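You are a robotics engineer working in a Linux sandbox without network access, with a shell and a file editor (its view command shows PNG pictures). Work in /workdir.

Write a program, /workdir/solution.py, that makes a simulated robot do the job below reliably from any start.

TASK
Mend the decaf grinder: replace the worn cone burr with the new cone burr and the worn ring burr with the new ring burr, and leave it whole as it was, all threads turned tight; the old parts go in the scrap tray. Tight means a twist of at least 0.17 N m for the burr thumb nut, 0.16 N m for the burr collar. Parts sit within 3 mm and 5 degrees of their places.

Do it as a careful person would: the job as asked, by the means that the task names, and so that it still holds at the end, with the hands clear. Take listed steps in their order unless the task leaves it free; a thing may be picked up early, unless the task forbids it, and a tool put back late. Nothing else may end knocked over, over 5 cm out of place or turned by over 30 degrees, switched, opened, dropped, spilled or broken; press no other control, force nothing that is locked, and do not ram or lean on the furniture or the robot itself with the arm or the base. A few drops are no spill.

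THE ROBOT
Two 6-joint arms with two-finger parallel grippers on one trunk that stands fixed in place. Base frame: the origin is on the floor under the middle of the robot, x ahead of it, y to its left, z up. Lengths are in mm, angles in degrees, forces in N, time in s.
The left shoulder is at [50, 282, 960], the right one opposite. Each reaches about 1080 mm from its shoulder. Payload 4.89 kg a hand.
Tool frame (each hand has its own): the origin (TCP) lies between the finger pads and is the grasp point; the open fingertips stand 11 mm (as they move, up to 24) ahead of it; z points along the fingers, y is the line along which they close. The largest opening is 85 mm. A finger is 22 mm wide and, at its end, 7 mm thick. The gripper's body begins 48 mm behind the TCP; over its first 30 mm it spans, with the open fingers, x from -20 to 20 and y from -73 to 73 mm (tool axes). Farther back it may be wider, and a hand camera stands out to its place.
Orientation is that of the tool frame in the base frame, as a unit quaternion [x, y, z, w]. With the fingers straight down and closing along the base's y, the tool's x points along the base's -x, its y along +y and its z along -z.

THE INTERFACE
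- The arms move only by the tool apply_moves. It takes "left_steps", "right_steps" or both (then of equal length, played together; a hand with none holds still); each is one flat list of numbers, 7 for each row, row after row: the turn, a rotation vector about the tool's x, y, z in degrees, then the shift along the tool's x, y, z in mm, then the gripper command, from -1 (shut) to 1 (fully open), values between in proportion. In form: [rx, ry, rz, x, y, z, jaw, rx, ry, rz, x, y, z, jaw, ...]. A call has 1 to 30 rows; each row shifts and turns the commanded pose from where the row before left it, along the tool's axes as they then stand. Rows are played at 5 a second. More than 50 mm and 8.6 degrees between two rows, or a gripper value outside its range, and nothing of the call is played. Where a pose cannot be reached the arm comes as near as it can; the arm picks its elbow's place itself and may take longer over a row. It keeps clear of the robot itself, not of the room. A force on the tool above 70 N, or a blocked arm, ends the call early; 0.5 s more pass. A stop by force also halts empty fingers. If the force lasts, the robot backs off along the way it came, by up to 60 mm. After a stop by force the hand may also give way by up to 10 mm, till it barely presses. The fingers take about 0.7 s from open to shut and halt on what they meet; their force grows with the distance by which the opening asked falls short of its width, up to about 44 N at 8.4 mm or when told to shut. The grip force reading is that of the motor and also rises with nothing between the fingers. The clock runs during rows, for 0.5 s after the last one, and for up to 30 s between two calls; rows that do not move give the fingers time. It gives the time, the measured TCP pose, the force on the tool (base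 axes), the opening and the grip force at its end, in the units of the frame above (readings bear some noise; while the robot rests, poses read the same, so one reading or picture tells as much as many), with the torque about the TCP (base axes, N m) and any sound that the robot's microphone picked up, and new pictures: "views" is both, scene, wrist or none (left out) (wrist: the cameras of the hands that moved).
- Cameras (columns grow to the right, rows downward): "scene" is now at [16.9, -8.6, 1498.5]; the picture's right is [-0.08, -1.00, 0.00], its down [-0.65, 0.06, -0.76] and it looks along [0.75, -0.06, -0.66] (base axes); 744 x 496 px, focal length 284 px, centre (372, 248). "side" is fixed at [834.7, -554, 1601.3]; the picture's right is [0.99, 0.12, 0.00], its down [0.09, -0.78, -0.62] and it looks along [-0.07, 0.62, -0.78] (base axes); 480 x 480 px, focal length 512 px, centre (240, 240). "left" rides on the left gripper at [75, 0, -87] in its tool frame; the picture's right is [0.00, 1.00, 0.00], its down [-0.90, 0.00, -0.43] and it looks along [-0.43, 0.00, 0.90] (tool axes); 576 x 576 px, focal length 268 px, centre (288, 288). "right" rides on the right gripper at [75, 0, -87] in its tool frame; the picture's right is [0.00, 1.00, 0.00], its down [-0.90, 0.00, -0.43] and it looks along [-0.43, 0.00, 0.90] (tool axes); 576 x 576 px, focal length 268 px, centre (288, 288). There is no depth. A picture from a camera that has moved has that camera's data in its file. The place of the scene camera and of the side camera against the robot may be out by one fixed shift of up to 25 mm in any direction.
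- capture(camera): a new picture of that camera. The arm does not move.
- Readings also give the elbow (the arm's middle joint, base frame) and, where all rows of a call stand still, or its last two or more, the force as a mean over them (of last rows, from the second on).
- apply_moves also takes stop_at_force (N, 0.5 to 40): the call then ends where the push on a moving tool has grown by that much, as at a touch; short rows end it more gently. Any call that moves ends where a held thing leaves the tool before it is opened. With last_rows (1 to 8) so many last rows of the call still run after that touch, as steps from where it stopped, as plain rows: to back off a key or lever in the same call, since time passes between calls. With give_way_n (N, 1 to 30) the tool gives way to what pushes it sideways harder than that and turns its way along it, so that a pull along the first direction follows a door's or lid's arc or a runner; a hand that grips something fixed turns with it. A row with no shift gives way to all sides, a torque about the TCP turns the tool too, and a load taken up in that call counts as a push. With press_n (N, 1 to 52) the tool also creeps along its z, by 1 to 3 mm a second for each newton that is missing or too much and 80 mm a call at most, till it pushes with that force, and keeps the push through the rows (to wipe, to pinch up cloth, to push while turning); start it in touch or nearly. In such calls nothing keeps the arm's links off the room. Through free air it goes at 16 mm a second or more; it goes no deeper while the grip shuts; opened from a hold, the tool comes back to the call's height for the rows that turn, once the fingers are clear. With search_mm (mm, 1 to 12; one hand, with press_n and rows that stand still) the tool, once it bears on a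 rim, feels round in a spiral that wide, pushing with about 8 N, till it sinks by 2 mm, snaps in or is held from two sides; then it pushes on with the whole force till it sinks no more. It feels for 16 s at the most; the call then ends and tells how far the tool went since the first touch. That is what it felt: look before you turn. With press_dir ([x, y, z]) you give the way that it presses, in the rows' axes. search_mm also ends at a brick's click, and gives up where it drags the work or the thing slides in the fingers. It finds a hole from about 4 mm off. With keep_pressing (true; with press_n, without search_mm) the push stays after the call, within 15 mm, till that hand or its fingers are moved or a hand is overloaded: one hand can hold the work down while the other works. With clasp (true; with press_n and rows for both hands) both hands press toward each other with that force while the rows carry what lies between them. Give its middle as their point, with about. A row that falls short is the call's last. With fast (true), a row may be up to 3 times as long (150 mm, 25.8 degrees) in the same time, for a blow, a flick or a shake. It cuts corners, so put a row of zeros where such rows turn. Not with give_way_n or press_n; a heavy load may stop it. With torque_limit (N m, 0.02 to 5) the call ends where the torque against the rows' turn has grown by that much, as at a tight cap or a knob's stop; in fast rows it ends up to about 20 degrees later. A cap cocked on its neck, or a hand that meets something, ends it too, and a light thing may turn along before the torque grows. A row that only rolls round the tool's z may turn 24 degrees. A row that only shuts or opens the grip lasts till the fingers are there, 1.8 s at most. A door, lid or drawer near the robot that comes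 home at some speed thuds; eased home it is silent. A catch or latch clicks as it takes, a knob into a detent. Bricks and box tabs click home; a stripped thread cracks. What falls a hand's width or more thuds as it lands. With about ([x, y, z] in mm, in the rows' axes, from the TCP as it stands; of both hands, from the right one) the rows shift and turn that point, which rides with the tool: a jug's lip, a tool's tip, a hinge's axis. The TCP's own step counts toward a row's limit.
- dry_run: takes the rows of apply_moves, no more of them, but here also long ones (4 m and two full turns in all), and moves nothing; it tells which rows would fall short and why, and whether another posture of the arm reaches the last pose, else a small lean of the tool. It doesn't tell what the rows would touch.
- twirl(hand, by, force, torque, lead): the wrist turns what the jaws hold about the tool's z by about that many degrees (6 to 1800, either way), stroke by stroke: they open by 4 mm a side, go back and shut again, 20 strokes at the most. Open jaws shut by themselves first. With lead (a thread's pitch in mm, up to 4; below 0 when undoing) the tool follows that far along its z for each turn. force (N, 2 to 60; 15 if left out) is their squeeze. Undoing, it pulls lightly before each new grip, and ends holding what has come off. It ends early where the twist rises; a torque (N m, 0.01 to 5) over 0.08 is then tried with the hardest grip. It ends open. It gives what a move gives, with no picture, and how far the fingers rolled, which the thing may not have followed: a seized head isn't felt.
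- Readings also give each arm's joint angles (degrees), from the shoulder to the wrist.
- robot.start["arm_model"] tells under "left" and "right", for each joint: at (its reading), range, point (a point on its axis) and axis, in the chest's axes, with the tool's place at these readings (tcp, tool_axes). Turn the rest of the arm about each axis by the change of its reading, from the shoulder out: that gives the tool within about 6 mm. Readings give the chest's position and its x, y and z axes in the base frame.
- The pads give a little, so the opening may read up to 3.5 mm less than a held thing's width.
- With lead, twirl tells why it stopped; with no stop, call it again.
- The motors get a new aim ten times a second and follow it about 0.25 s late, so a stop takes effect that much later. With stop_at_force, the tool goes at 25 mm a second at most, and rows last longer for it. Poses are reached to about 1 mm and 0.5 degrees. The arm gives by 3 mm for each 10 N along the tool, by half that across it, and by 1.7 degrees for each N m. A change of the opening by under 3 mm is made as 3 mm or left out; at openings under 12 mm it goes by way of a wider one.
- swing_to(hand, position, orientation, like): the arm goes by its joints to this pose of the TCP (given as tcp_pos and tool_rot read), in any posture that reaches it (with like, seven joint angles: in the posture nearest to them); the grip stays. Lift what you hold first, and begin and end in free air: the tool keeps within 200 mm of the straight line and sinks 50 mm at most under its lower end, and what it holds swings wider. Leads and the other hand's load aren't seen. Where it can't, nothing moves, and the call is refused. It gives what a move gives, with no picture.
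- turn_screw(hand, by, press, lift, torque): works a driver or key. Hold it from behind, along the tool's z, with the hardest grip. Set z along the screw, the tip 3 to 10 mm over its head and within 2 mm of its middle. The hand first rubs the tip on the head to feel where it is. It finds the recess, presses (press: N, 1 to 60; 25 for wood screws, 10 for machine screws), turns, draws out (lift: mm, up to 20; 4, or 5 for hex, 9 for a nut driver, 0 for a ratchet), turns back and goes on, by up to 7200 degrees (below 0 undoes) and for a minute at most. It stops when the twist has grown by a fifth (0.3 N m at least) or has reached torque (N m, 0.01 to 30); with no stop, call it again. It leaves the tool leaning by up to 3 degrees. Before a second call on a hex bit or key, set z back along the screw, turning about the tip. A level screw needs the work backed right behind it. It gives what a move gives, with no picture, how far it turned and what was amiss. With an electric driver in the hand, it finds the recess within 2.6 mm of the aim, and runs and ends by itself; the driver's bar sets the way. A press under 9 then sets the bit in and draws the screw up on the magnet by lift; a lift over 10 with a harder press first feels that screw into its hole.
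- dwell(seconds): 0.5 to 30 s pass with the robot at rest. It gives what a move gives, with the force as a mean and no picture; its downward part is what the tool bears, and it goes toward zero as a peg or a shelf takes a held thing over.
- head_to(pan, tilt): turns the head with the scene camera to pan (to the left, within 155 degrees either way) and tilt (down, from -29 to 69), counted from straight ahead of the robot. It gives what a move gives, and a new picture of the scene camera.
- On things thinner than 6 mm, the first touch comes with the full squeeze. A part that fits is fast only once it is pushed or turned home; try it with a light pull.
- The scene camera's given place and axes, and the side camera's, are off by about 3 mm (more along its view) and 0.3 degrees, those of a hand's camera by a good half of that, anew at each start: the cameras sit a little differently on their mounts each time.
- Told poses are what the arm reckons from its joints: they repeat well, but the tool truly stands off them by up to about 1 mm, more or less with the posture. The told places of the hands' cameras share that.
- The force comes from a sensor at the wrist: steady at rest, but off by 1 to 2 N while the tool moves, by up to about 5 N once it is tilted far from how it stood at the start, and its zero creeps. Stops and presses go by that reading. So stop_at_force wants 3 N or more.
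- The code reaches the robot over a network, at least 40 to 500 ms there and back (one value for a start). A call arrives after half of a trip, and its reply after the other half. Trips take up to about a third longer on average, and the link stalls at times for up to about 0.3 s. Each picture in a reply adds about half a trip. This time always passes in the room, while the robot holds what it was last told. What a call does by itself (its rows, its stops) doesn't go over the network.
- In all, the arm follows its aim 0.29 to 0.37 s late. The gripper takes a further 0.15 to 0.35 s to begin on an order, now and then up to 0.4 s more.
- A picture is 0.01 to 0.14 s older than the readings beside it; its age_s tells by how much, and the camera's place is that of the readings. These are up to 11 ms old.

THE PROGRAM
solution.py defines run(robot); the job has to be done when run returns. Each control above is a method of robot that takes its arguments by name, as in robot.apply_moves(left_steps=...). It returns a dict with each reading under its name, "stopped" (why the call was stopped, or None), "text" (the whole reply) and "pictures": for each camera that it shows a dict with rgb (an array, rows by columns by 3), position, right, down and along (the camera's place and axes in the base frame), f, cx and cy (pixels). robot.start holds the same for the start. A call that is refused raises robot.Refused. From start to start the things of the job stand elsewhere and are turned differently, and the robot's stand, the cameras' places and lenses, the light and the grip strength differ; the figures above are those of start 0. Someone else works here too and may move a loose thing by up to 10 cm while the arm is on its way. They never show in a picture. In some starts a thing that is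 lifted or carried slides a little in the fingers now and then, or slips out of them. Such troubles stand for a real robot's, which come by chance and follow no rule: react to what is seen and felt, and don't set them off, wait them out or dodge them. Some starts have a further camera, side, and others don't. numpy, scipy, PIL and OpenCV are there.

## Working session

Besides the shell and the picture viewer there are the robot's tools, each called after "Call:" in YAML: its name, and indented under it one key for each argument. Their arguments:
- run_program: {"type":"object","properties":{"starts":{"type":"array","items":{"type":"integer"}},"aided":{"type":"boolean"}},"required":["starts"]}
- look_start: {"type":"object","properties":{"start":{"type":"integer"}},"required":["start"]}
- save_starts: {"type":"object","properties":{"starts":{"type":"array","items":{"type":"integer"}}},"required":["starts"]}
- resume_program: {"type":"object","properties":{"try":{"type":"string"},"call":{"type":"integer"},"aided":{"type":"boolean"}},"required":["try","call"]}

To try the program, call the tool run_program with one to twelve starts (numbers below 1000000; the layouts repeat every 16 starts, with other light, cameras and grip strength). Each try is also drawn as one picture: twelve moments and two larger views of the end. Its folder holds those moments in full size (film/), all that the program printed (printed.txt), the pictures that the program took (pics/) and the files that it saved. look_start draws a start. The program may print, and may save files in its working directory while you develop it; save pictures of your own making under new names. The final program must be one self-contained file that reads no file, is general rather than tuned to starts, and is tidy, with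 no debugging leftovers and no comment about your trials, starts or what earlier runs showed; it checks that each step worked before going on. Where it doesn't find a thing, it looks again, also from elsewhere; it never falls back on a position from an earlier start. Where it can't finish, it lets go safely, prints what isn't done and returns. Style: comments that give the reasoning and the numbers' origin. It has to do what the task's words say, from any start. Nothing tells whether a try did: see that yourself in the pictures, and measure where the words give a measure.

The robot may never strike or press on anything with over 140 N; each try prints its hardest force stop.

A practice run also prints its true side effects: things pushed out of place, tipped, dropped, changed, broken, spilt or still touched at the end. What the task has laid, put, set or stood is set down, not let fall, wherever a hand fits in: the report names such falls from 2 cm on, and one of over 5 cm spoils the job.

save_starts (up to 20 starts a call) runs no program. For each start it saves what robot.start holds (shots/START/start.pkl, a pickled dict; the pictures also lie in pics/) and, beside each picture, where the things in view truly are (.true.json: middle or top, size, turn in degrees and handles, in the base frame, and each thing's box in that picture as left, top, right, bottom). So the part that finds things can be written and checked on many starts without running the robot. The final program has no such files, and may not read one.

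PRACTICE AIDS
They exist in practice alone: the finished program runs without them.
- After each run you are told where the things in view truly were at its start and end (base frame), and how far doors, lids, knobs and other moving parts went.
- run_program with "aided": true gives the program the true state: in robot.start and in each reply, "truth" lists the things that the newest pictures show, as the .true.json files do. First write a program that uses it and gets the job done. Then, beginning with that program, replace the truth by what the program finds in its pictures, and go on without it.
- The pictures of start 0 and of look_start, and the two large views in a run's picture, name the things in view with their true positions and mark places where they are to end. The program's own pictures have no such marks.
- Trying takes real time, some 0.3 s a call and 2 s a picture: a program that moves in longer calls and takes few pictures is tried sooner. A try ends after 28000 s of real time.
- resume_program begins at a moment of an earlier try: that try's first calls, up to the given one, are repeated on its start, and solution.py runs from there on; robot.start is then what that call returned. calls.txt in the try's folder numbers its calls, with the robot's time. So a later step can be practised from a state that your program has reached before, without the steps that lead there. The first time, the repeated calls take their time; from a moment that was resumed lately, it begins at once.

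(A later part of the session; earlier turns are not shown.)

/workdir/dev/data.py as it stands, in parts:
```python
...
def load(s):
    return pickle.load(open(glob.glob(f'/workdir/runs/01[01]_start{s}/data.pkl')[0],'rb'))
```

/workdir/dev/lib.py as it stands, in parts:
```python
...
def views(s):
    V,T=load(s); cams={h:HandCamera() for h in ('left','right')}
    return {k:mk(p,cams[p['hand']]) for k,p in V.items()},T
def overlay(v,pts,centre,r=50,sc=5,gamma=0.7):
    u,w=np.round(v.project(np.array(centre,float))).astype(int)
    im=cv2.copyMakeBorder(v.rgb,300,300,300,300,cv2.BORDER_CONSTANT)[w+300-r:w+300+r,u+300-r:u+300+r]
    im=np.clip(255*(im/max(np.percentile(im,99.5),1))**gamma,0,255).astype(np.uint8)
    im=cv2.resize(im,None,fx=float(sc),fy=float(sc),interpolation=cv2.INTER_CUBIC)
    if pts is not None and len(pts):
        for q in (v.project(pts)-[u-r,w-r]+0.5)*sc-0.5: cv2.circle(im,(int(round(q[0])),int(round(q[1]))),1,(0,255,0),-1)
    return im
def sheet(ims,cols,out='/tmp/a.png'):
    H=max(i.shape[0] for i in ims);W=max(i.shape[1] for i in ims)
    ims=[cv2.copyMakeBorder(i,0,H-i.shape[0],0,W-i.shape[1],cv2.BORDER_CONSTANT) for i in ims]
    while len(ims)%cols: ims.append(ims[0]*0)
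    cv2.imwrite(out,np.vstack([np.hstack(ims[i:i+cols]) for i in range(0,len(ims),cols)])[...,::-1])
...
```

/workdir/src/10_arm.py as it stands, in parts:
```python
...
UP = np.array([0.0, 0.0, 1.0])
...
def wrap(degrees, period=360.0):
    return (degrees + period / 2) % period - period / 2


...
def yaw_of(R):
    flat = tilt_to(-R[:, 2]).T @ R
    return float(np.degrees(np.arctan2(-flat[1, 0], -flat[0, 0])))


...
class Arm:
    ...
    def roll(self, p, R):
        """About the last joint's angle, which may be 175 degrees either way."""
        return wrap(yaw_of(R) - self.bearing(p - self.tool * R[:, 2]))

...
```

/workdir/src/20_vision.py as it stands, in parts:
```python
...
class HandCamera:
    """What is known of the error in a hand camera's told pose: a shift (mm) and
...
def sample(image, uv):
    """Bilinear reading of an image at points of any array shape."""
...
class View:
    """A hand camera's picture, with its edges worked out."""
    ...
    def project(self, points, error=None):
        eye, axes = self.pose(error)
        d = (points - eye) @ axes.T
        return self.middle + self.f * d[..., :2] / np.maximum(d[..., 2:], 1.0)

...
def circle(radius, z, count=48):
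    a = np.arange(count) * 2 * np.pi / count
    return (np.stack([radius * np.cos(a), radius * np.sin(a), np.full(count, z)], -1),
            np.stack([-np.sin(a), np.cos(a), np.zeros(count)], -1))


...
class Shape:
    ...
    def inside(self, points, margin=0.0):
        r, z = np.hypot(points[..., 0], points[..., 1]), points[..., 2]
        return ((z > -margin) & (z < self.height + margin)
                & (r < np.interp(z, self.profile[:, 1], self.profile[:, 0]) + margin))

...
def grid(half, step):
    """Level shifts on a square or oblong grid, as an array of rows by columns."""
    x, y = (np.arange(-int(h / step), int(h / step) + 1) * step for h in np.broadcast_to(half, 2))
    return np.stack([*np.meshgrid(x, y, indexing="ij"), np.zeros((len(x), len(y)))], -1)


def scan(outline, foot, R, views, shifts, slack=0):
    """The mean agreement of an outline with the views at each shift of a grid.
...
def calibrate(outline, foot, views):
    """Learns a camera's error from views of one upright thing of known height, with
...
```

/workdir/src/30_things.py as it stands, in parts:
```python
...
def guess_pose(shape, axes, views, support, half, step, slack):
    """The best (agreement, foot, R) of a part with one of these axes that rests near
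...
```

```bash
cd /workdir; cat dev/lib.py dev/data.py dev/t7.py dev/view.py; cat dev/collect.py; cat dev/base.py; ls runs
```

```text
import sys,glob,pickle,copy
sys.path.insert(0,'/workdir/dev')
import numpy as np, cv2
from scipy.spatial.transform import Rotation
from scipy import ndimage
from data import load
for f in sorted(glob.glob('/workdir/src/[1-8]*.py')): exec(compile(open(f).read(),f,'exec'))
def mk(p,cam): return View(p,cam,p['tcp'],p['R'],p.get('width',85))
def views(s):
    V,T=load(s); cams={h:HandCamera() for h in ('left','right')}
    return {k:mk(p,cams[p['hand']]) for k,p in V.items()},T
def overlay(v,pts,centre,r=50,sc=5,gamma=0.7):
    u,w=np.round(v.project(np.array(centre,float))).astype(int)
    im=cv2.copyMakeBorder(v.rgb,300,300,300,300,cv2.BORDER_CONSTANT)[w+300-r:w+300+r,u+300-r:u+300+r]
    im=np.clip(255*(im/max(np.percentile(im,99.5),1))**gamma,0,255).astype(np.uint8)
    im=cv2.resize(im,None,fx=float(sc),fy=float(sc),interpolation=cv2.INTER_CUBIC)
    if pts is not None and len(pts):
        for q in (v.project(pts)-[u-r,w-r]+0.5)*sc-0.5: cv2.circle(im,(int(round(q[0])),int(round(q[1]))),1,(0,255,0),-1)
    return im
def sheet(ims,cols,out='/tmp/a.png'):
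    H=max(i.shape[0] for i in ims);W=max(i.shape[1] for i in ims)
    ims=[cv2.copyMakeBorder(i,0,H-i.shape[0],0,W-i.shape[1],cv2.BORDER_CONSTANT) for i in ims]
    while len(ims)%cols: ims.append(ims[0]*0)
    cv2.imwrite(out,np.vstack([np.hstack(ims[i:i+cols]) for i in range(0,len(ims),cols)])[...,::-1])
def world(o,foot,R,v):
    p,t=o(R.T@(v.eye-foot)); return foot+p@R.T
np.set_printoptions(precision=2,suppress=True,linewidth=160)
import pickle,glob
def load(s):
    return pickle.load(open(glob.glob(f'/workdir/runs/01[01]_start{s}/data.pkl')[0],'rb'))
from lib import *
import time,json
def one(s):
    V,T=views(s); G=np.array(T['burr thumb nut']['centre']); foot=np.array([G[0],G[1],772.]); hi=[V['hi_r'],V['hi_l']]
    f,_=calibrate(nut_outline,foot+102*UP,[V[f'g{i}'] for i in range(4)]); f=f-102*UP
    lo=[V[k] for k in V if k.startswith('lo')]
    tt=T['burr scrap']; tb=T['grinder service board']; tr=np.array([*tt['top'][:2],772.])
    b,by,bq=find_board(hi+lo,foot,tr)
    gs=[V[f'g{i}'] for i in range(4)]
    _,gy,gq=best_turn(body_outline,f,np.arange(0,360,2),gs+lo,0,1.5)
    p,R,m=fit(body_outline,f,turn(UP,gy),gs,(1,1,1,0,0,3),(5,4,3,3))
    out=f"{s} B {(b-tb['centre'])[:2].round()} {by-tb['yaw']-90} yaw {wrap(np.degrees(np.arctan2(R[1,0],R[0,0]))-T['grinder motor unit']['yaw']):.1f}"
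    S={}
    for fl in glob.glob(f'../shots/{s}/pics/*.true.json'):
        for t in json.load(open(fl))['things']: S[t['name']]=t
    P=b+13*UP+grid(BOARD/2+35,2.0); busy=busy_places(hi+lo,P,2.0)
    busy[(np.abs((P-foot)@turn(UP,gy))[...,:2]<BODY/2+10).all(-1)|(np.abs(P-tr)[...,:2]<TRAY/2+10).all(-1)]=0
    pk=np.argwhere((busy==ndimage.maximum_filter(busy,13))&(busy>0.03)); pk=sorted(pk,key=lambda a:-busy[tuple(a)]); C=np.array([P[tuple(a)] for a in pk])
    for sh,n in ((RING,'ring'),(CONE,'cone')):
        c=np.array(S[f'new {n} burr']['centre']); d=np.linalg.norm((C-c)[:,:2],axis=1); k=d.argmin()
        out+=f" | {n} rank {k}/{len(C)} d {d[k]:.0f} b {busy[tuple(pk[k])]:.2f}"
        c=np.array(T[f'new {n} burr']['centre']); vs=[V[f'{n}{i}'] for i in range(3)]
        if T[f'new {n} burr']['tilt']: q,p,R=guess_pose(sh,tilted(32,24),vs,np.array([*c[:2],760]),10,0.7,3); loose=(3,3,3,8,8,0)
        else: q,p,R=guess_pose(sh,[UP],vs,np.array([*c[:2],772]),10,0.7,3); loose=(3,3,3,0,0,0)
        p,R,m=fit(sh.outline,p,R,vs,loose,(5,4,3,2,1.5,1.5),learn=True)
        out+=f" q {q:.2f} m {m:.2f} e {(p+R[:,2]*sh.height/2-c).round(1)}"
        if n=='ring':
            Q,lead=find_tabs(p,R,vs,np.arange(0,180,1.0)); out+=f" tab {wrap(np.degrees(np.arctan2(Q[1,0],Q[0,0]))-T['new ring burr']['yaw'],180):.0f} {lead:.2f}"
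        elif R[2,2]<.99: out+=f" {angle_between(R[:,2],UP):.1f}"
    return out
from multiprocessing import Pool
cv2.setNumThreads(1)
for r in Pool(2).imap(one,range(16)): print(r)
import sys,pickle,cv2,numpy as np
# usage: view.py out scale cols file[:x0,y0,x1,y1] ...
out,sc,cols=sys.argv[1],float(sys.argv[2]),int(sys.argv[3])
ims=[]
for a in sys.argv[4:]:
    f,_,c=a.partition(':')
    im=pickle.load(open(f,'rb'))['rgb'][...,::-1] if f.endswith('.pkl') else cv2.imread(f)
    if c:
        x0,y0,x1,y1=map(int,c.split(',')); im=im[y0:y1,x0:x1]
    ims.append(cv2.resize(im,None,fx=sc,fy=sc,interpolation=cv2.INTER_CUBIC if sc>1 else cv2.INTER_AREA))
H=max(i.shape[0] for i in ims);W=max(i.shape[1] for i in ims)
ims=[cv2.copyMakeBorder(i,0,H-i.shape[0],0,W-i.shape[1],cv2.BORDER_CONSTANT) for i in ims]
while len(ims)%cols: ims.append(ims[0]*0)
cv2.imwrite(out,np.vstack([np.hstack(ims[i:i+cols]) for i in range(0,len(ims),cols)]))
import pickle
class HandCamera: pass
def View(p, arm):
    p=dict(p); p['tcp']=arm.pos; p['R']=arm.rot; p['hand']=arm.name; p['width']=arm.width; return p
def run(robot):
    L=Link(robot); A={h:Arm(L,h) for h in ('left','right')}
    T={}; out={}
    def note():
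        for t in L.reading.get('truth') or []: T[t['name']]=t
    note()
    def snap(a,tag):
        out[tag]=a.picture(); note()
    def park(a): a.follow([(np.array([560,a.side*380,1080.]),down())],45)
    def aim(a,target,dist,yaw,off=0):
        for lean in range(0,45,3):
            R=tilt_to(unit(UP*np.cos(np.radians(lean))-heading(a.bearing(np.array(target)))*np.sin(np.radians(lean))))@down(yaw)
            p=np.array(target)-dist*R[:,2]+off*(-R[:,0])
            if a.spare_reach(p,R)>6: return p,R
    l,r=A['left'],A['right']
    park(l)
    r.follow([(np.array([790,-150,1060.]),down(0,10))],45); snap(r,'hi_r'); park(r)
    l.follow([(np.array([790,150,1060.]),down(0,10))],45); snap(l,'hi_l')
    B=np.array(T['grinder service board']['centre']) if 'grinder service board' in T else np.array([820,-20,766.])
    G=np.array(T['burr thumb nut']['centre'])
    for a,dys in ((l,(230,100)),(r,(-170,-30))):
        for dy in dys:
            a.follow([aim(a,[B[0],B[1]+dy,772],200,0,25)],45); snap(a,f'lo{dy}')
        park(a)
    w=max(A.values(),key=lambda a:a.spare_reach(G+[0,0,55],down())+(20 if a is r else 0))
    print('work',w.name,w.spare_reach(G+[0,0,55],down()))
    w.follow([(G+[-60,0,100],down()),(G+[0,0,50],down())],40)
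    for i,(y,z) in enumerate([(0,50),(-100,30),(-20,30),(100,30)]):
        p=G+[0,0,z]; w.follow([(p,down(y))]); e=[np.linalg.norm(w.pos-p).round(2)]
        for k in range(3 if i<2 else 0):
            w.follow([(p,down(y))]); e.append(np.linalg.norm(w.pos-p).round(2))
        print('err',*e,np.degrees(Rotation.from_matrix(w.rot.T@down(y)).magnitude()).round(2),end='; ')
        snap(w,f'g{i}')
    w.follow([(G+[0,0,50],down()),(G+[-60,0,100],down())],40); park(w)
    for n in ('ring','cone'):
        P=np.array(T[f'new {n} burr']['centre'])
        a=max(A.values(),key=lambda a:a.spare_reach(P,down()))
        a.follow([aim(a,P,190,0)],45)
        near=np.linalg.norm(P[:2]-G[:2])<135
        for i,y in enumerate([0,-70,70]):
            a.follow([aim(a,P,135 if near else 60,y)]); snap(a,f'{n}{i}')
        a.follow([aim(a,P,190,0)],45); park(a)
    print('\n',T.get('burr change leaflet'),T.get('grinder service board',{}).get('centre'))
    pickle.dump((out,T),open('data.pkl','wb'))
import numpy as np, cv2, pickle, time
from scipy.spatial.transform import Rotation as Rot

def down(yaw=0.0, lean=0.0):
    """tool pointing down, turned by yaw about base z; lean turns about the tool's y"""
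    return (Rot.from_euler('z', yaw, degrees=True) * Rot.from_quat([0, 1, 0, 0]) * Rot.from_euler('y', lean, degrees=True)).as_matrix()

class Bot:
    def __init__(s, robot):
        s.r = robot; s.last = robot.start; s.n = 0
        s.jaw = {h: min(1.0, s.last[h + '_grip_width'] / 42.5 - 1) for h in ('left', 'right')}
        s.shots = []
    def pos(s, h): return np.array(s.last[h + '_tcp_pos'], float)
    def rot(s, h): return Rot.from_quat(s.last[h + '_tool_rot']).as_matrix()
    def call(s, name, **k):
        s.last = getattr(s.r, name)(**k); return s.last
    def brief(s, h, tag=''):
        L = s.last
        e = (Rot.from_matrix(s.rot(h)) * Rot.from_quat([0, 1, 0, 0]).inv()).as_euler('ZYX', degrees=True).round(1)
        print(tag, 't', L['time'], h, L[h + '_tcp_pos'], e, 'F', L[h + '_ft_force'], 'T', L[h + '_torque'], 'w', L[h + '_grip_width'], 'g', L[h + '_grasp_force'], 'stop', L['stopped'])
    def extra(s):
        print('   >>', ' | '.join(l for l in s.last['text'].split('\n') if not l.startswith(('left_', 'right_', 'chest', 'head', 'time'))))
    def rows(s, h, p, R, step=40, astep=8, jaw=None):
        p0, R0 = s.pos(h), s.rot(h)
        if jaw is not None: s.jaw[h] = jaw
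        rv = Rot.from_matrix(R0.T @ R).as_rotvec()
        n = max(1, int(np.ceil(np.linalg.norm(p - p0) / step)), int(np.ceil(np.degrees(np.linalg.norm(rv)) / astep)))
        out = []; Rc = R0
        for i in range(n):
            out.append(list(np.degrees(rv / n)) + list(Rc.T @ (p - p0) / n) + [s.jaw[h]])
            Rc = Rc @ Rot.from_rotvec(rv / n).as_matrix()
        return out
    def play(s, h, rows, **k):
        for i in range(0, len(rows), 30):
            s.call('apply_moves', **{h + '_steps': [float(v) for r in rows[i:i + 30] for v in r]}, **k)
            if s.last['stopped']: break
        return s.last
    def go(s, h, p, R=None, step=40, jaw=None, fix=True, **k):
        p = np.array(p, float); R = s.rot(h) if R is None else R
        s.play(h, s.rows(h, p, R, step, jaw=jaw), **k)
        if fix and not s.last['stopped']:
            if np.linalg.norm(s.pos(h) - p) > 0.5: s.play(h, s.rows(h, p, R), **k)
    def grip(s, h, w):
        s.jaw[h] = max(-1, min(1, w / 42.5 - 1))
        s.play(h, [[0, 0, 0, 0, 0, 0, s.jaw[h]]])
    def snap(s, h, tag):
        r = s.r.capture(camera=h)
        p = dict(r['pictures'][h]); p['tag'] = tag; p['truth'] = r.get('truth')
        if h in ('left', 'right'): p['tcp'] = s.pos(h); p['R'] = s.rot(h)
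        pickle.dump(p, open(f'{tag}.pkl', 'wb'))
        return p
    def look(s, h, target, dist, yaw=0, lean=0):
        R = down(yaw, lean)
        cam = np.array(target) - dist * (R @ np.array([-0.431, 0, 0.902]))
        s.go(h, cam - R @ np.array([75, 0, -87.]), R)
    def truth(s, *names, cam='side'):
        r = s.r.capture(camera=cam)
        for t in r.get('truth') or []:
            if any(n in t['name'] for n in names): print('      true', t['name'], t.get('centre'), t['yaw'], t.get('tilt'), t.get('foot_top_z'))
002_start0
003_start0
004_start0
005_start0
006_start0
007_start0
008_start0
009_start0
010_start0
010_start1
010_start2
010_start3
010_start4
010_start5
010_start6
010_start7
011_start10
011_start11
011_start12
011_start13
011_start14
011_start15
011_start8
011_start9
```

View /workdir/start0/pics/000_scene.png

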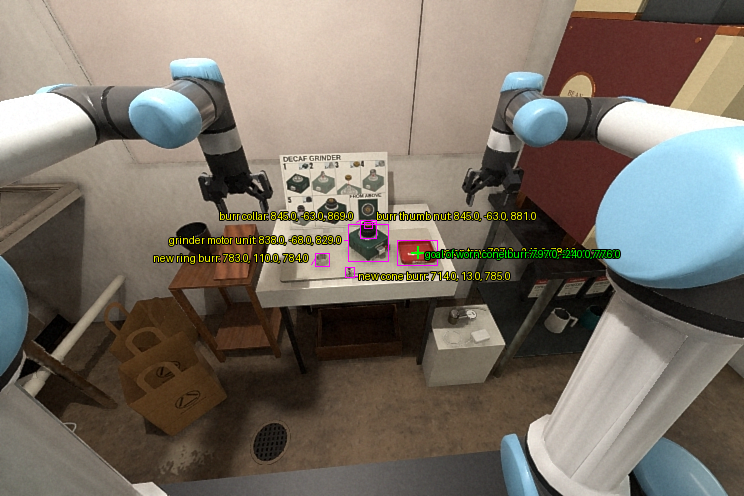

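```bash
cd /workdir/dev; cat > t8.py <<'EOF'
from lib import *
import json,sys
def one(s):
    V,T=views(s); G=np.array(T['burr thumb nut']['centre']); foot=np.array([G[0],G[1],772.])
    f,_=calibrate(nut_outline,foot+102*UP,[V[f'g{i}'] for i in range(4)])
    c=np.array(T['new ring burr']['centre']); vs=[V[f'ring{i}'] for i in range(3)]
    q,p,R=guess_pose(RING,[UP],vs,np.array([*c[:2],772]),10,0.7,3)
    p,R,m=fit(RING.outline,p,R,vs,(3,3,3,0,0,0),(5,4,3,2,1.5,1.5),learn=True)
    return vs,p,T['new ring burr']['yaw']
if __name__=='__main__':
    from multiprocessing import Pool
    cv2.setNumThreads(1)
    D=Pool(2).map(one,range(16))
    pickle.dump(D,open('/tmp/rings.pkl','wb'))
    ims=[]
    for s in (0,2,7,8):
        vs,p,y=D[s]
        for v in vs: ims.append(overlay(v,None,p+12*UP,55,4))
    sheet(ims,3)
EOF
python t8.py
```

```text
(no output)
```

View /tmp/a.png

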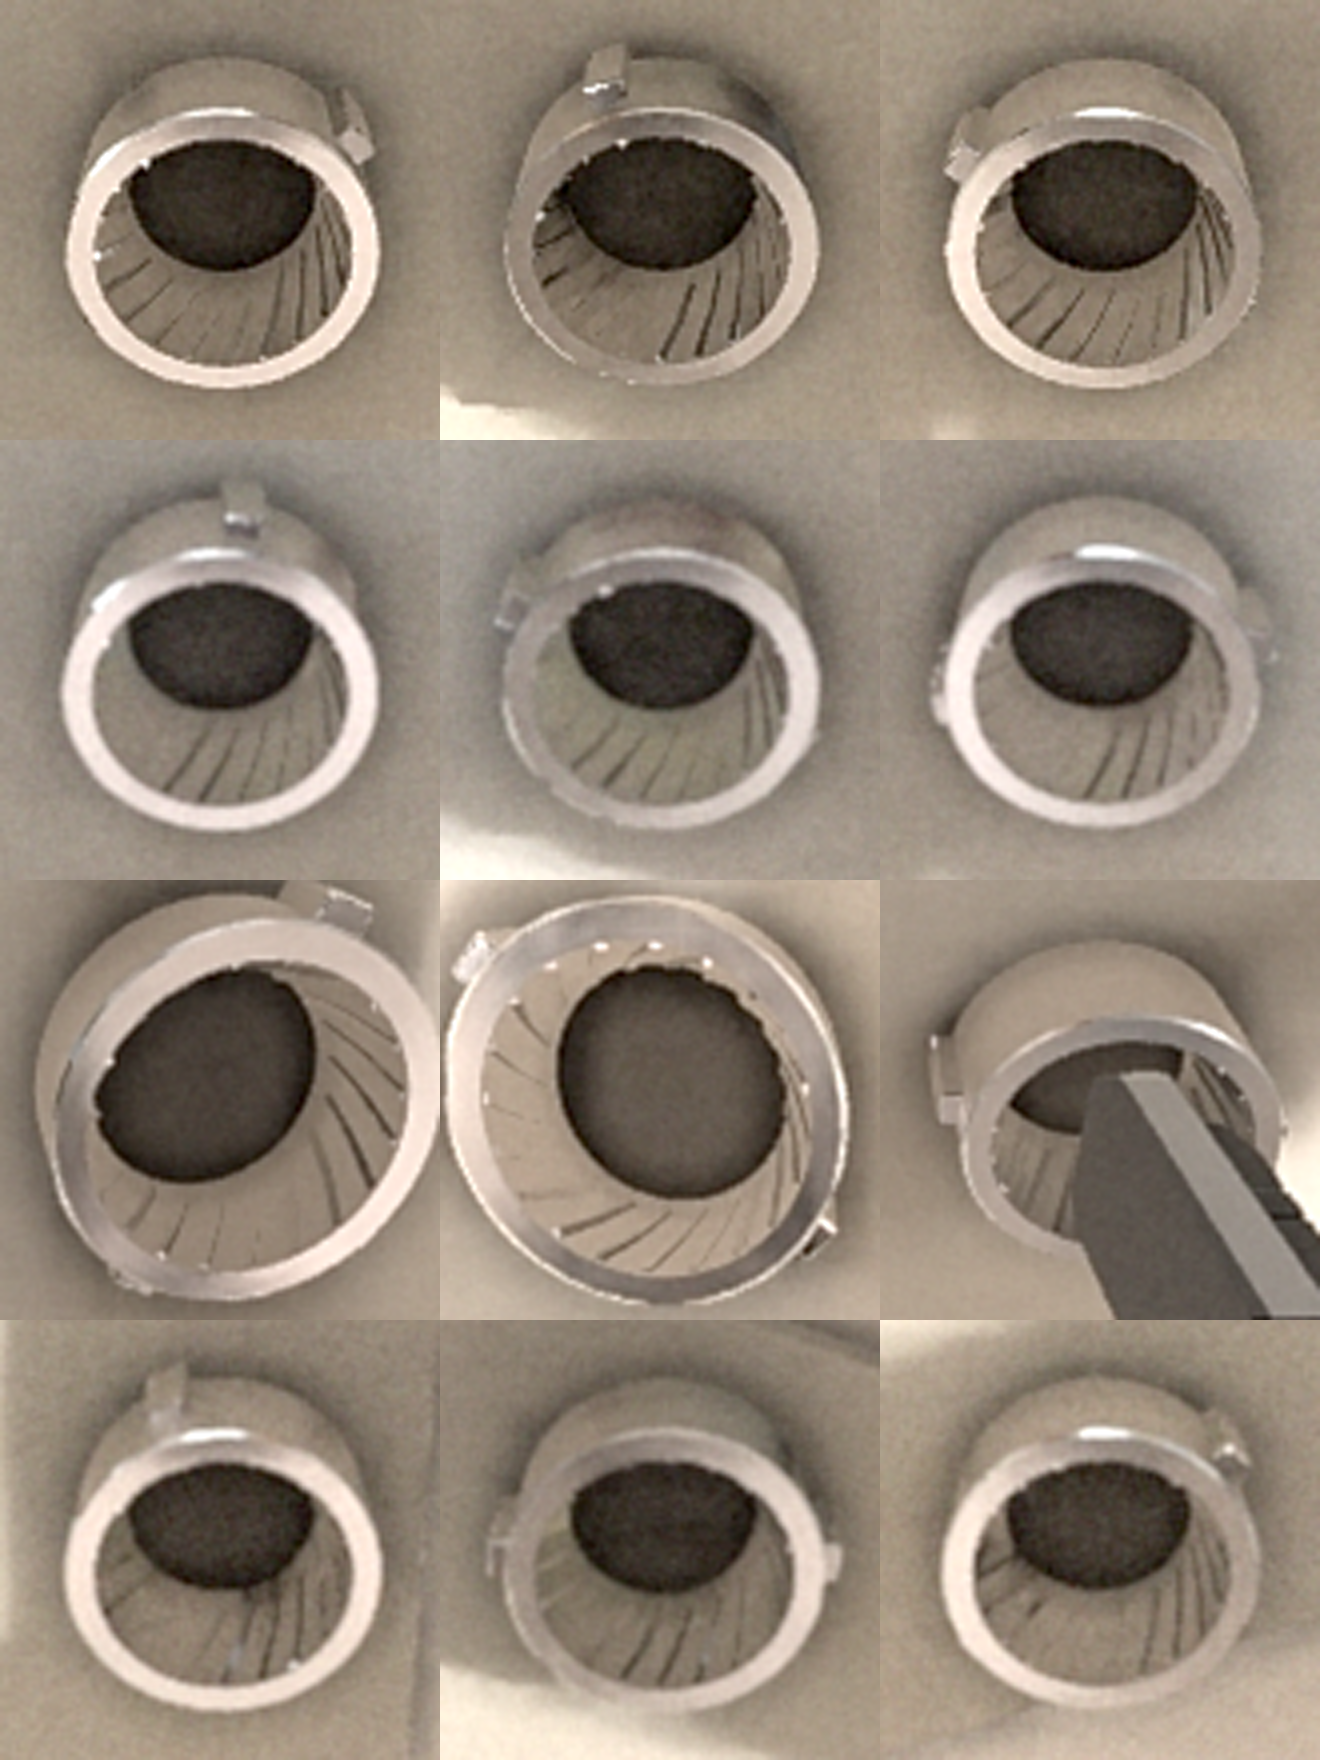

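```bash
cd /workdir/dev; cat > t9.py <<'EOF'
from lib import *
D=pickle.load(open('/tmp/rings.pkl','rb'))
def tab_scores(foot,R,views,mode=0,dd=13):
    spins=np.arange(360.)
    section=np.array([(r,18.) for r in (24,24.7,25.4,26)]*2+[(26,z) for z in np.arange(1,18,1.5)])
    out=np.stack([np.cos(np.radians(spins)),np.sin(np.radians(spins)),0*spins],-1)
    own=section[:,:1,None]*out+section[:,1:,None]*UP
    tot,cnt=0,0
    for v in views:
        eye=R.T@(v.eye-foot)
        rays=own[:,:,None]+np.linspace(0.02,0.3,20)[:,None]*(eye-own)[:,:,None]
        uv=v.project(foot+own@R.T)
        seen=~RING.inside(rays,0.7).any(-1)&(sample(v.free,uv)>0.99)
        g=np.log(sample(cv2.GaussianBlur(v.rgb.mean(2),(0,0),0.6),uv)+15)
        if mode==0:
            g=ndimage.uniform_filter1d(g,5,axis=1,mode='wrap')
            a,b=g-np.roll(g,dd,1),g-np.roll(g,-dd,1)
            bump=np.sqrt(np.maximum(a*b,0)); ok=seen&np.roll(seen,dd,1)&np.roll(seen,-dd,1)
        else:
            e=np.abs(np.roll(g,2,1)-np.roll(g,-2,1))
            bump=np.sqrt(np.roll(e,7,1)*np.roll(e,-7,1)); ok=np.roll(seen,9,1)&np.roll(seen,-9,1)
        bump=np.minimum(bump,0.25)
        tot=tot+(bump*ok).sum(0); cnt=cnt+ok.sum(0)
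    tot=tot[:180]+tot[180:]; cnt=cnt[:180]+cnt[180:]
    return ndimage.gaussian_filter1d(tot/np.maximum(cnt,12),2,mode='wrap')
for s,(vs,p,y) in enumerate(D):
    o=f'{s:2d}'
    for mode in (0,1,2):
        sc=tab_scores(p,np.eye(3),vs,mode) if mode<2 else tab_scores(p,np.eye(3),vs,0)+tab_scores(p,np.eye(3),vs,1)
        k=sc.argmax(); riv=sc[np.abs(wrap(np.arange(180)-k,180))>22].max()
        o+=f' | {wrap(k-y,180):6.1f} {sc[k]:.3f} x{sc[k]/riv:.1f}'
    print(o)
EOF
python t9.py
```

```text
 0 |   -1.0 0.196 x3.2 |    0.0 0.149 x3.5 |   -1.0 0.344 x3.4
 1 |   -1.0 0.096 x3.1 |   -1.0 0.105 x2.0 |   -1.0 0.202 x2.7
 2 |    3.0 0.110 x1.6 |    1.0 0.093 x2.0 |    1.0 0.201 x1.9
 3 |    0.0 0.157 x2.0 |    1.0 0.146 x2.1 |    0.0 0.302 x2.4
 4 |    0.0 0.198 x3.2 |    0.0 0.182 x3.9 |    0.0 0.381 x3.5
 5 |    0.0 0.202 x2.1 |    0.0 0.178 x3.2 |    0.0 0.380 x2.5
 6 |    1.0 0.159 x2.4 |    0.0 0.141 x2.4 |    0.0 0.299 x2.4
 7 |   -1.0 0.175 x3.1 |    0.0 0.133 x3.2 |    0.0 0.305 x3.3
 8 |    1.0 0.177 x3.6 |    0.0 0.120 x2.9 |    0.0 0.297 x3.4
 9 |   -1.0 0.141 x2.3 |    0.0 0.120 x3.1 |    0.0 0.260 x2.7
10 |    0.0 0.158 x3.2 |    1.0 0.103 x2.4 |    1.0 0.260 x2.6
11 |    0.0 0.162 x2.9 |    0.0 0.144 x3.3 |    0.0 0.306 x3.1
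12 |   -1.0 0.196 x2.2 |    0.0 0.172 x3.2 |    0.0 0.367 x2.7
13 |   12.0 0.126 x1.7 |   -2.0 0.088 x1.2 |   12.0 0.190 x1.4
14 |   -1.0 0.184 x2.9 |   -1.0 0.151 x2.5 |   -1.0 0.335 x2.7
15 |    0.0 0.170 x2.7 |    0.0 0.115 x2.8 |    0.0 0.285 x2.8
```

```bash
cd /workdir
cat dev/e6.py dev/e7.py dev/e8.py | cut -c1-220; grep -h -A1 "twirl\|>>" runs/008_start0/printed.txt | cut -c1-260 | head -24; ls runs/00[4-9]_start0/*.pkl
```

```text
def run(robot):
    b = Bot(robot)
    h='right'
    b.go(h,[714,13,930],down(0),jaw=0); b.go(h,[714,13,814.5],step=20); b.snap(h,'c1')
    b.grip(h,8); b.brief(h,'grip'); b.snap(h,'c2'); b.truth('new cone')
    b.go(h,[714,13,945]); b.snap(h,'c3')
    b.go(h,[845,-63,945]); b.go(h,[845,-63,932]); b.snap(h,'c4'); b.truth('new cone')
    b.go(h,[845,-63,885],step=2,stop_at_force=5,fix=False); b.brief(h,'insert'); b.extra(); b.truth('new cone')
    b.snap(h,'c5')
    b.grip(h,40); b.go(h,[845,-63,940]); b.truth('new cone'); b.snap(h,'c6')
    b.go(h,[781,29,940],down(0)); b.go(h,[781,29,799],step=20); b.snap(h,'n1')
    b.grip(h,15); b.brief(h,'grip'); b.snap(h,'n2'); b.truth('nut')
    b.go(h,[781,29,940]); b.go(h,[845,-63,940]); b.go(h,[845,-63,918]); b.snap(h,'n3'); b.truth('nut')
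    b.go(h,[845,-63,900],step=1,stop_at_force=4,fix=False); b.brief(h,'insert'); b.extra(); b.truth('nut')
    b.play(h,[[0,0,0,0,0,0,b.jaw[h]]]*3,press_n=5); b.brief(h,'press'); b.extra(); b.truth('nut')
    for i in range(6):
        b.play(h,[[0,0,20,0,0,0,b.jaw[h]]]*2,press_n=5,torque_limit=0.15); b.brief(h,'turn'); b.truth('nut')
        if b.last['stopped'] or i==3: break
    b.call('twirl',hand=h,by=360,force=25,lead=1.25,torque=0.25); b.brief(h,'twirl'); b.extra(); b.truth('nut')
def run(robot):
    b = Bot(robot)
    h='right'
    b.call('twirl',hand=h,by=1800,force=25,lead=1.25,torque=0.25); b.brief(h,'twirl'); b.extra(); b.truth('nut')
    if not b.last['stopped']:
        b.call('twirl',hand=h,by=720,force=25,lead=1.25,torque=0.25); b.brief(h,'twirl'); b.extra(); b.truth('nut')
    b.jaw[h]=b.last['right_grip_width']/42.5-1
    b.go(h,b.pos(h),down(60)); b.grip(h,0); b.brief(h,'grip')
    for i in range(12):
        b.play(h,[[0,0,1.5,0,0,0,-1]]); b.brief(h,'turn')
        if abs(b.last['right_torque'][2])>0.25: break
    b.truth('nut','motor')
    b.grip(h,45); b.brief(h); b.go(h,[845,-63,940],down(39))
    b.go(h,[783,110,940],down(39),jaw=0.6); b.go(h,[783,110,805],step=20); b.snap(h,'r1')
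    b.grip(h,36); b.brief(h,'grip'); b.snap(h,'r2'); b.truth('new ring')
    b.go(h,[783,110,940]); b.go(h,[845,-63,940],down(38)); b.snap(h,'r3'); b.go(h,[845,-63,897],step=10); b.snap(h,'r4'); b.truth('new ring')
    b.go(h,[845,-63,875],step=1.5,stop_at_force=5,fix=False); b.brief(h,'insert'); b.truth('new ring'); b.snap(h,'r5')
def run(robot):
    b = Bot(robot)
    h='right'
    b.grip(h,65); b.go(h,[845,-63,940]); b.truth('new ring'); b.snap(h,'a1')
    b.go(h,[735,185,940],down(0),jaw=1); b.go(h,[735,185,801],step=20); b.snap(h,'k1')
    b.grip(h,45); b.brief(h,'grip'); b.snap(h,'k2'); b.truth('collar')
    b.go(h,[735,185,935]); b.go(h,[845,-63,935],down(0)); b.snap(h,'k3'); b.go(h,[845,-63,905],step=10); b.truth('collar')
    b.go(h,[845,-63,875],step=1.5,stop_at_force=4,fix=False); b.brief(h,'insert'); b.truth('collar'); b.snap(h,'k4')
    b.play(h,[[0,0,0,0,0,0,b.jaw[h]]]*3,press_n=5); b.brief(h,'press'); b.truth('collar')
    for i in range(2):
        b.play(h,[[0,0,20,0,0,0,b.jaw[h]]]*4,press_n=5,torque_limit=0.15); b.brief(h,'turn'); b.truth('collar')
        if b.last['stopped']: break
    for i in range(3):
        b.call('twirl',hand=h,by=1800,force=25,lead=2,torque=0.25); b.brief(h,'twirl'); b.extra(); b.truth('collar')
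        if b.last['stopped']: break
    b.jaw[h]=b.last['right_grip_width']/42.5-1
    b.go(h,b.pos(h),down(60)); b.grip(h,0); b.brief(h,'grip')
    for i in range(12):
        b.play(h,[[0,0,1,0,0,0,-1]]); b.brief(h,'turn')
        if abs(b.last['right_torque'][2])>0.3: break
    b.truth('collar','motor')
    for i in range(14):
        b.play(h,[[0,0,-1,0,0,0,-1]]); print(b.last['right_torque'][2],end=' ')
    b.truth('collar','motor')
twirl t 708.3 right [845.0, -62.3, 903.7] [-1.396e+02  1.000e-01  7.000e-01] F [1.0, -0.3, 0.2] T [0.02, 0.12, 0.01] w 36.0 g 0.0 stop None
   >> fingers rolled: 1060.0 | strokes: 7
      true burr thumb nut [845.0, -63.0, 883.0] 146.0 0 [876.0, 891.0]
twirl t 770.0 right [844.4, -62.8, 902.5] [49.  -0.6 -0.6] F [1.0, -0.1, 0.5] T [0.0, 0.12, 0.0] w 36.3 g 0.1 stop the twist at the wrist rose to the torque asked for
   >> fingers rolled: 585.0 | strokes: 6 | stopped: the twist at the wrist rose to the torque asked for
      true burr thumb nut [845.0, -63.0, 881.0] -85.0 0 [874.0, 889.0]
runs/004_start0/collar_held.pkl
runs/004_start0/g1.pkl
runs/004_start0/g2.pkl
runs/004_start0/g3.pkl
runs/004_start0/g4.pkl
runs/004_start0/g5.pkl
runs/005_start0/n1.pkl
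runs/005_start0/n2.pkl
runs/005_start0/n3.pkl
runs/005_start0/ring_grip.pkl
runs/005_start0/ring_tray.pkl
runs/006_start0/cone_tray.pkl
runs/006_start0/h0.pkl
runs/006_start0/h1.pkl
runs/006_start0/h2.pkl
runs/006_start0/h3.pkl
runs/006_start0/h4.pkl
runs/006_start0/h5.pkl
runs/006_start0/h6.pkl
runs/006_start0/h7.pkl
runs/006_start0/h8.pkl
runs/006_start0/nut_held.pkl
runs/006_start0/s1.pkl
runs/006_start0/s2.pkl
runs/006_start0/s3.pkl
runs/006_start0/s4.pkl
runs/007_start0/c1.pkl
runs/007_start0/c2.pkl
runs/007_start0/c3.pkl
runs/007_start0/c4.pkl
runs/007_start0/c5.pkl
runs/007_start0/c6.pkl
runs/007_start0/n1.pkl
runs/007_start0/n2.pkl
runs/007_start0/n3.pkl
runs/008_start0/r1.pkl
runs/008_start0/r2.pkl
runs/008_start0/r3.pkl
runs/008_start0/r4.pkl
runs/008_start0/r5.pkl
runs/009_start0/a1.pkl
runs/009_start0/k1.pkl
runs/009_start0/k2.pkl
runs/009_start0/k3.pkl
runs/009_start0/k4.pkl
```

```bash
cd /workdir; C=188,170,388,400; python dev/view.py /tmp/a.png 1.6 4 runs/006_start0/h0.pkl:$C runs/006_start0/h4.pkl:$C runs/007_start0/c4.pkl:$C runs/007_start0/c6.pkl:$C runs/007_start0/n3.pkl:$C runs/008_start0/r4.pkl:$C runs/009_start0/a1.pkl:$C runs/009_start0/k3.pkl:$C  runs/005_start0/ring_grip.pkl:$C runs/005_start0/ring_tray.pkl:$C runs/006_start0/cone_tray.pkl:$C runs/005_start0/n1.pkl:$C
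```

```text
(no output)
```

View /tmp/a.png

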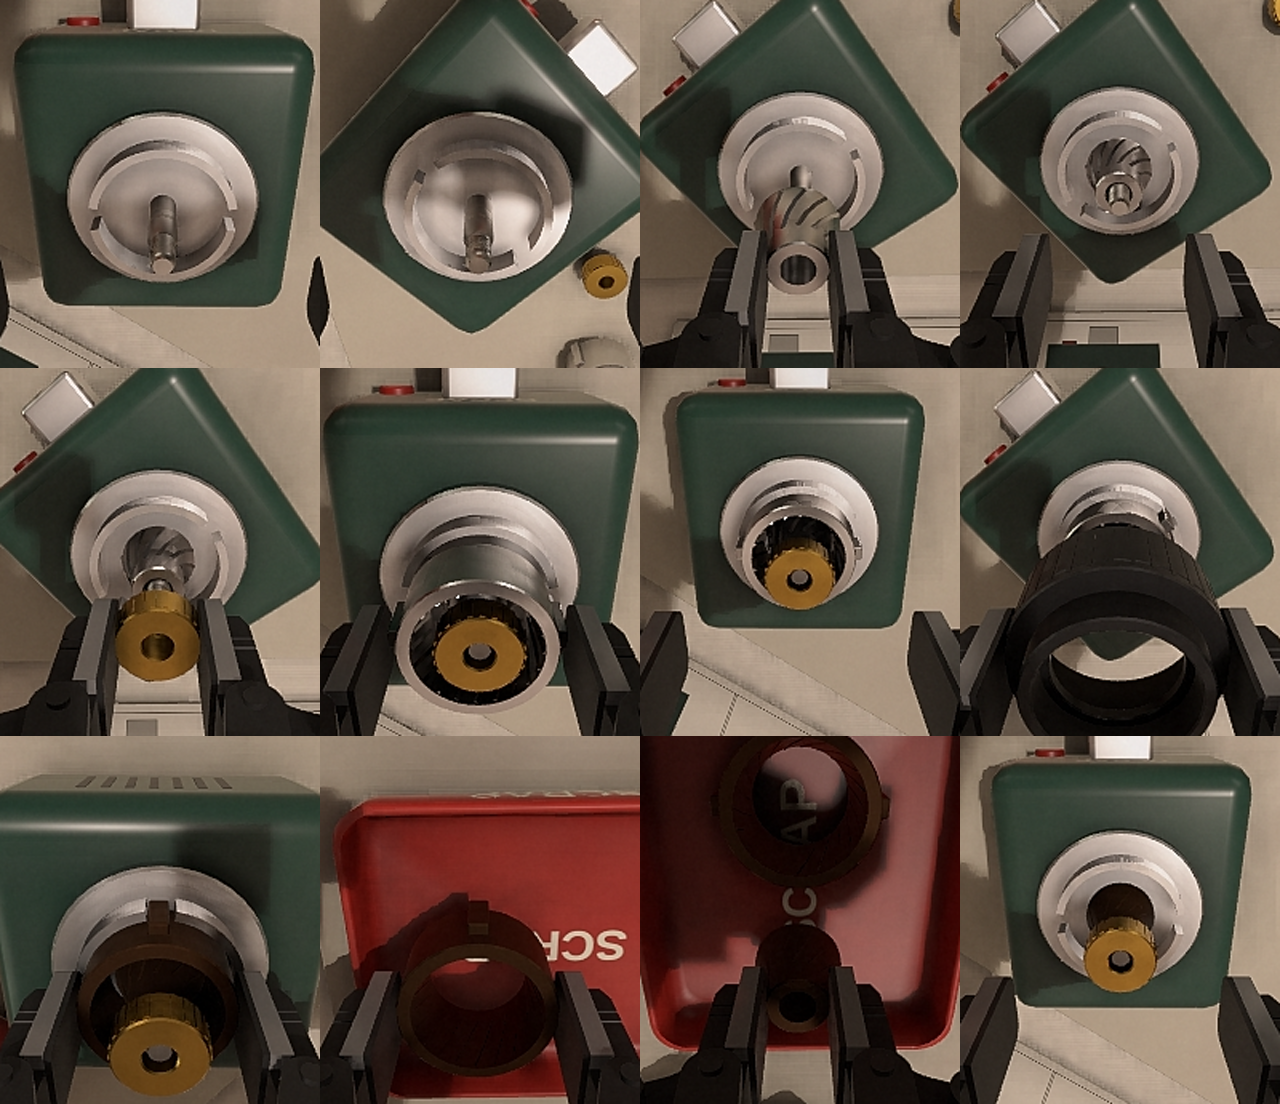

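```bash
cd /workdir/dev; cat > t10.py <<'EOF'
from lib import *
cam=HandCamera()
L=lambda f,w=85:View(p:=pickle.load(open(f'../runs/{f}.pkl','rb')),cam,p['tcp'],p['R'],w)
gs=[L(f'004_start0/g{i}') for i in range(1,6)]
print([ (v.tcp.round(),round(yaw_of(v.tool))) for v in gs])
f,m=calibrate(nut_outline,np.array([845,-63,874.]),gs); print(f,m,cam.error)
hs=[L(f'006_start0/h{i}') for i in range(9)]
foot=f-102*UP
for name,rs,zs in (('top',np.arange(35,37.6,.25),(75,76,77)),('low',np.arange(35,37.6,.25),(69,70,71,72)),('wall',np.arange(23,28.6,.25),(84,85,86))):
  for z in zs:
    print(name,z,' '.join(f"{r}:{scan(lambda e:circle(r,z),foot,np.eye(3),hs,grid(0,1))[0,0]:.2f}" for r in rs))
EOF
python t10.py
```

```text
[(array([846., -63., 926.]), 0), (array([846., -64., 925.]), 90), (array([845., -63., 925.]), 38), (array([836., -70., 908.]), 38), (array([845., -63., 885.]), 38)]
[844.03 -62.56 874.  ] 0.7860205211503171 [ 0.92  0.62 -0.64  0.06  0.07 -0.01]
top 75 35.0:0.70 35.25:0.79 35.5:0.85 35.75:0.89 36.0:0.91 36.25:0.91 36.5:0.91 36.75:0.90 37.0:0.86 37.25:0.79 37.5:0.71
top 76 35.0:0.78 35.25:0.85 35.5:0.88 35.75:0.89 36.0:0.90 36.25:0.89 36.5:0.88 36.75:0.84 37.0:0.78 37.25:0.71 37.5:0.62
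top 77 35.0:0.78 35.25:0.84 35.5:0.86 35.75:0.86 36.0:0.85 36.25:0.83 36.5:0.78 36.75:0.72 37.0:0.66 37.25:0.62 37.5:0.58
low 69 35.0:0.45 35.25:0.48 35.5:0.51 35.75:0.54 36.0:0.55 36.25:0.57 36.5:0.59 36.75:0.60 37.0:0.59 37.25:0.57 37.5:0.56
low 70 35.0:0.48 35.25:0.51 35.5:0.53 35.75:0.55 36.0:0.57 36.25:0.59 36.5:0.61 36.75:0.62 37.0:0.63 37.25:0.62 37.5:0.61
low 71 35.0:0.51 35.25:0.55 35.5:0.58 35.75:0.59 36.0:0.60 36.25:0.61 36.5:0.63 36.75:0.66 37.0:0.68 37.25:0.69 37.5:0.69
low 72 35.0:0.53 35.25:0.58 35.5:0.62 35.75:0.65 36.0:0.69 36.25:0.71 36.5:0.72 36.75:0.73 37.0:0.74 37.25:0.76 37.5:0.76
wall 84 23.0:0.34 23.25:0.37 23.5:0.39 23.75:0.40 24.0:0.41 24.25:0.41 24.5:0.40 24.75:0.39 25.0:0.37 25.25:0.37 25.5:0.38 25.75:0.40 26.0:0.41 26.25:0.41 26.5:0.41 26.75:0.40 27.0:0.38 27.25:0.36 27.5:0.37 27.75:0.38 28.0:0.38 28.25:0.40 28.5:0.42
wall 85 23.0:0.39 23.25:0.47 23.5:0.54 23.75:0.57 24.0:0.55 24.25:0.51 24.5:0.44 24.75:0.36 25.0:0.29 25.25:0.26 25.5:0.26 25.75:0.30 26.0:0.35 26.25:0.41 26.5:0.47 26.75:0.51 27.0:0.52 27.25:0.49 27.5:0.44 27.75:0.41 28.0:0.39 28.25:0.39 28.5:0.38
wall 86 23.0:0.45 23.25:0.54 23.5:0.62 23.75:0.66 24.0:0.64 24.25:0.57 24.5:0.46 24.75:0.32 25.0:0.20 25.25:0.13 25.5:0.15 25.75:0.25 26.0:0.38 26.25:0.49 26.5:0.57 26.75:0.62 27.0:0.61 27.25:0.56 27.5:0.49 27.75:0.42 28.0:0.38 28.25:0.37 28.5:0.37
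```

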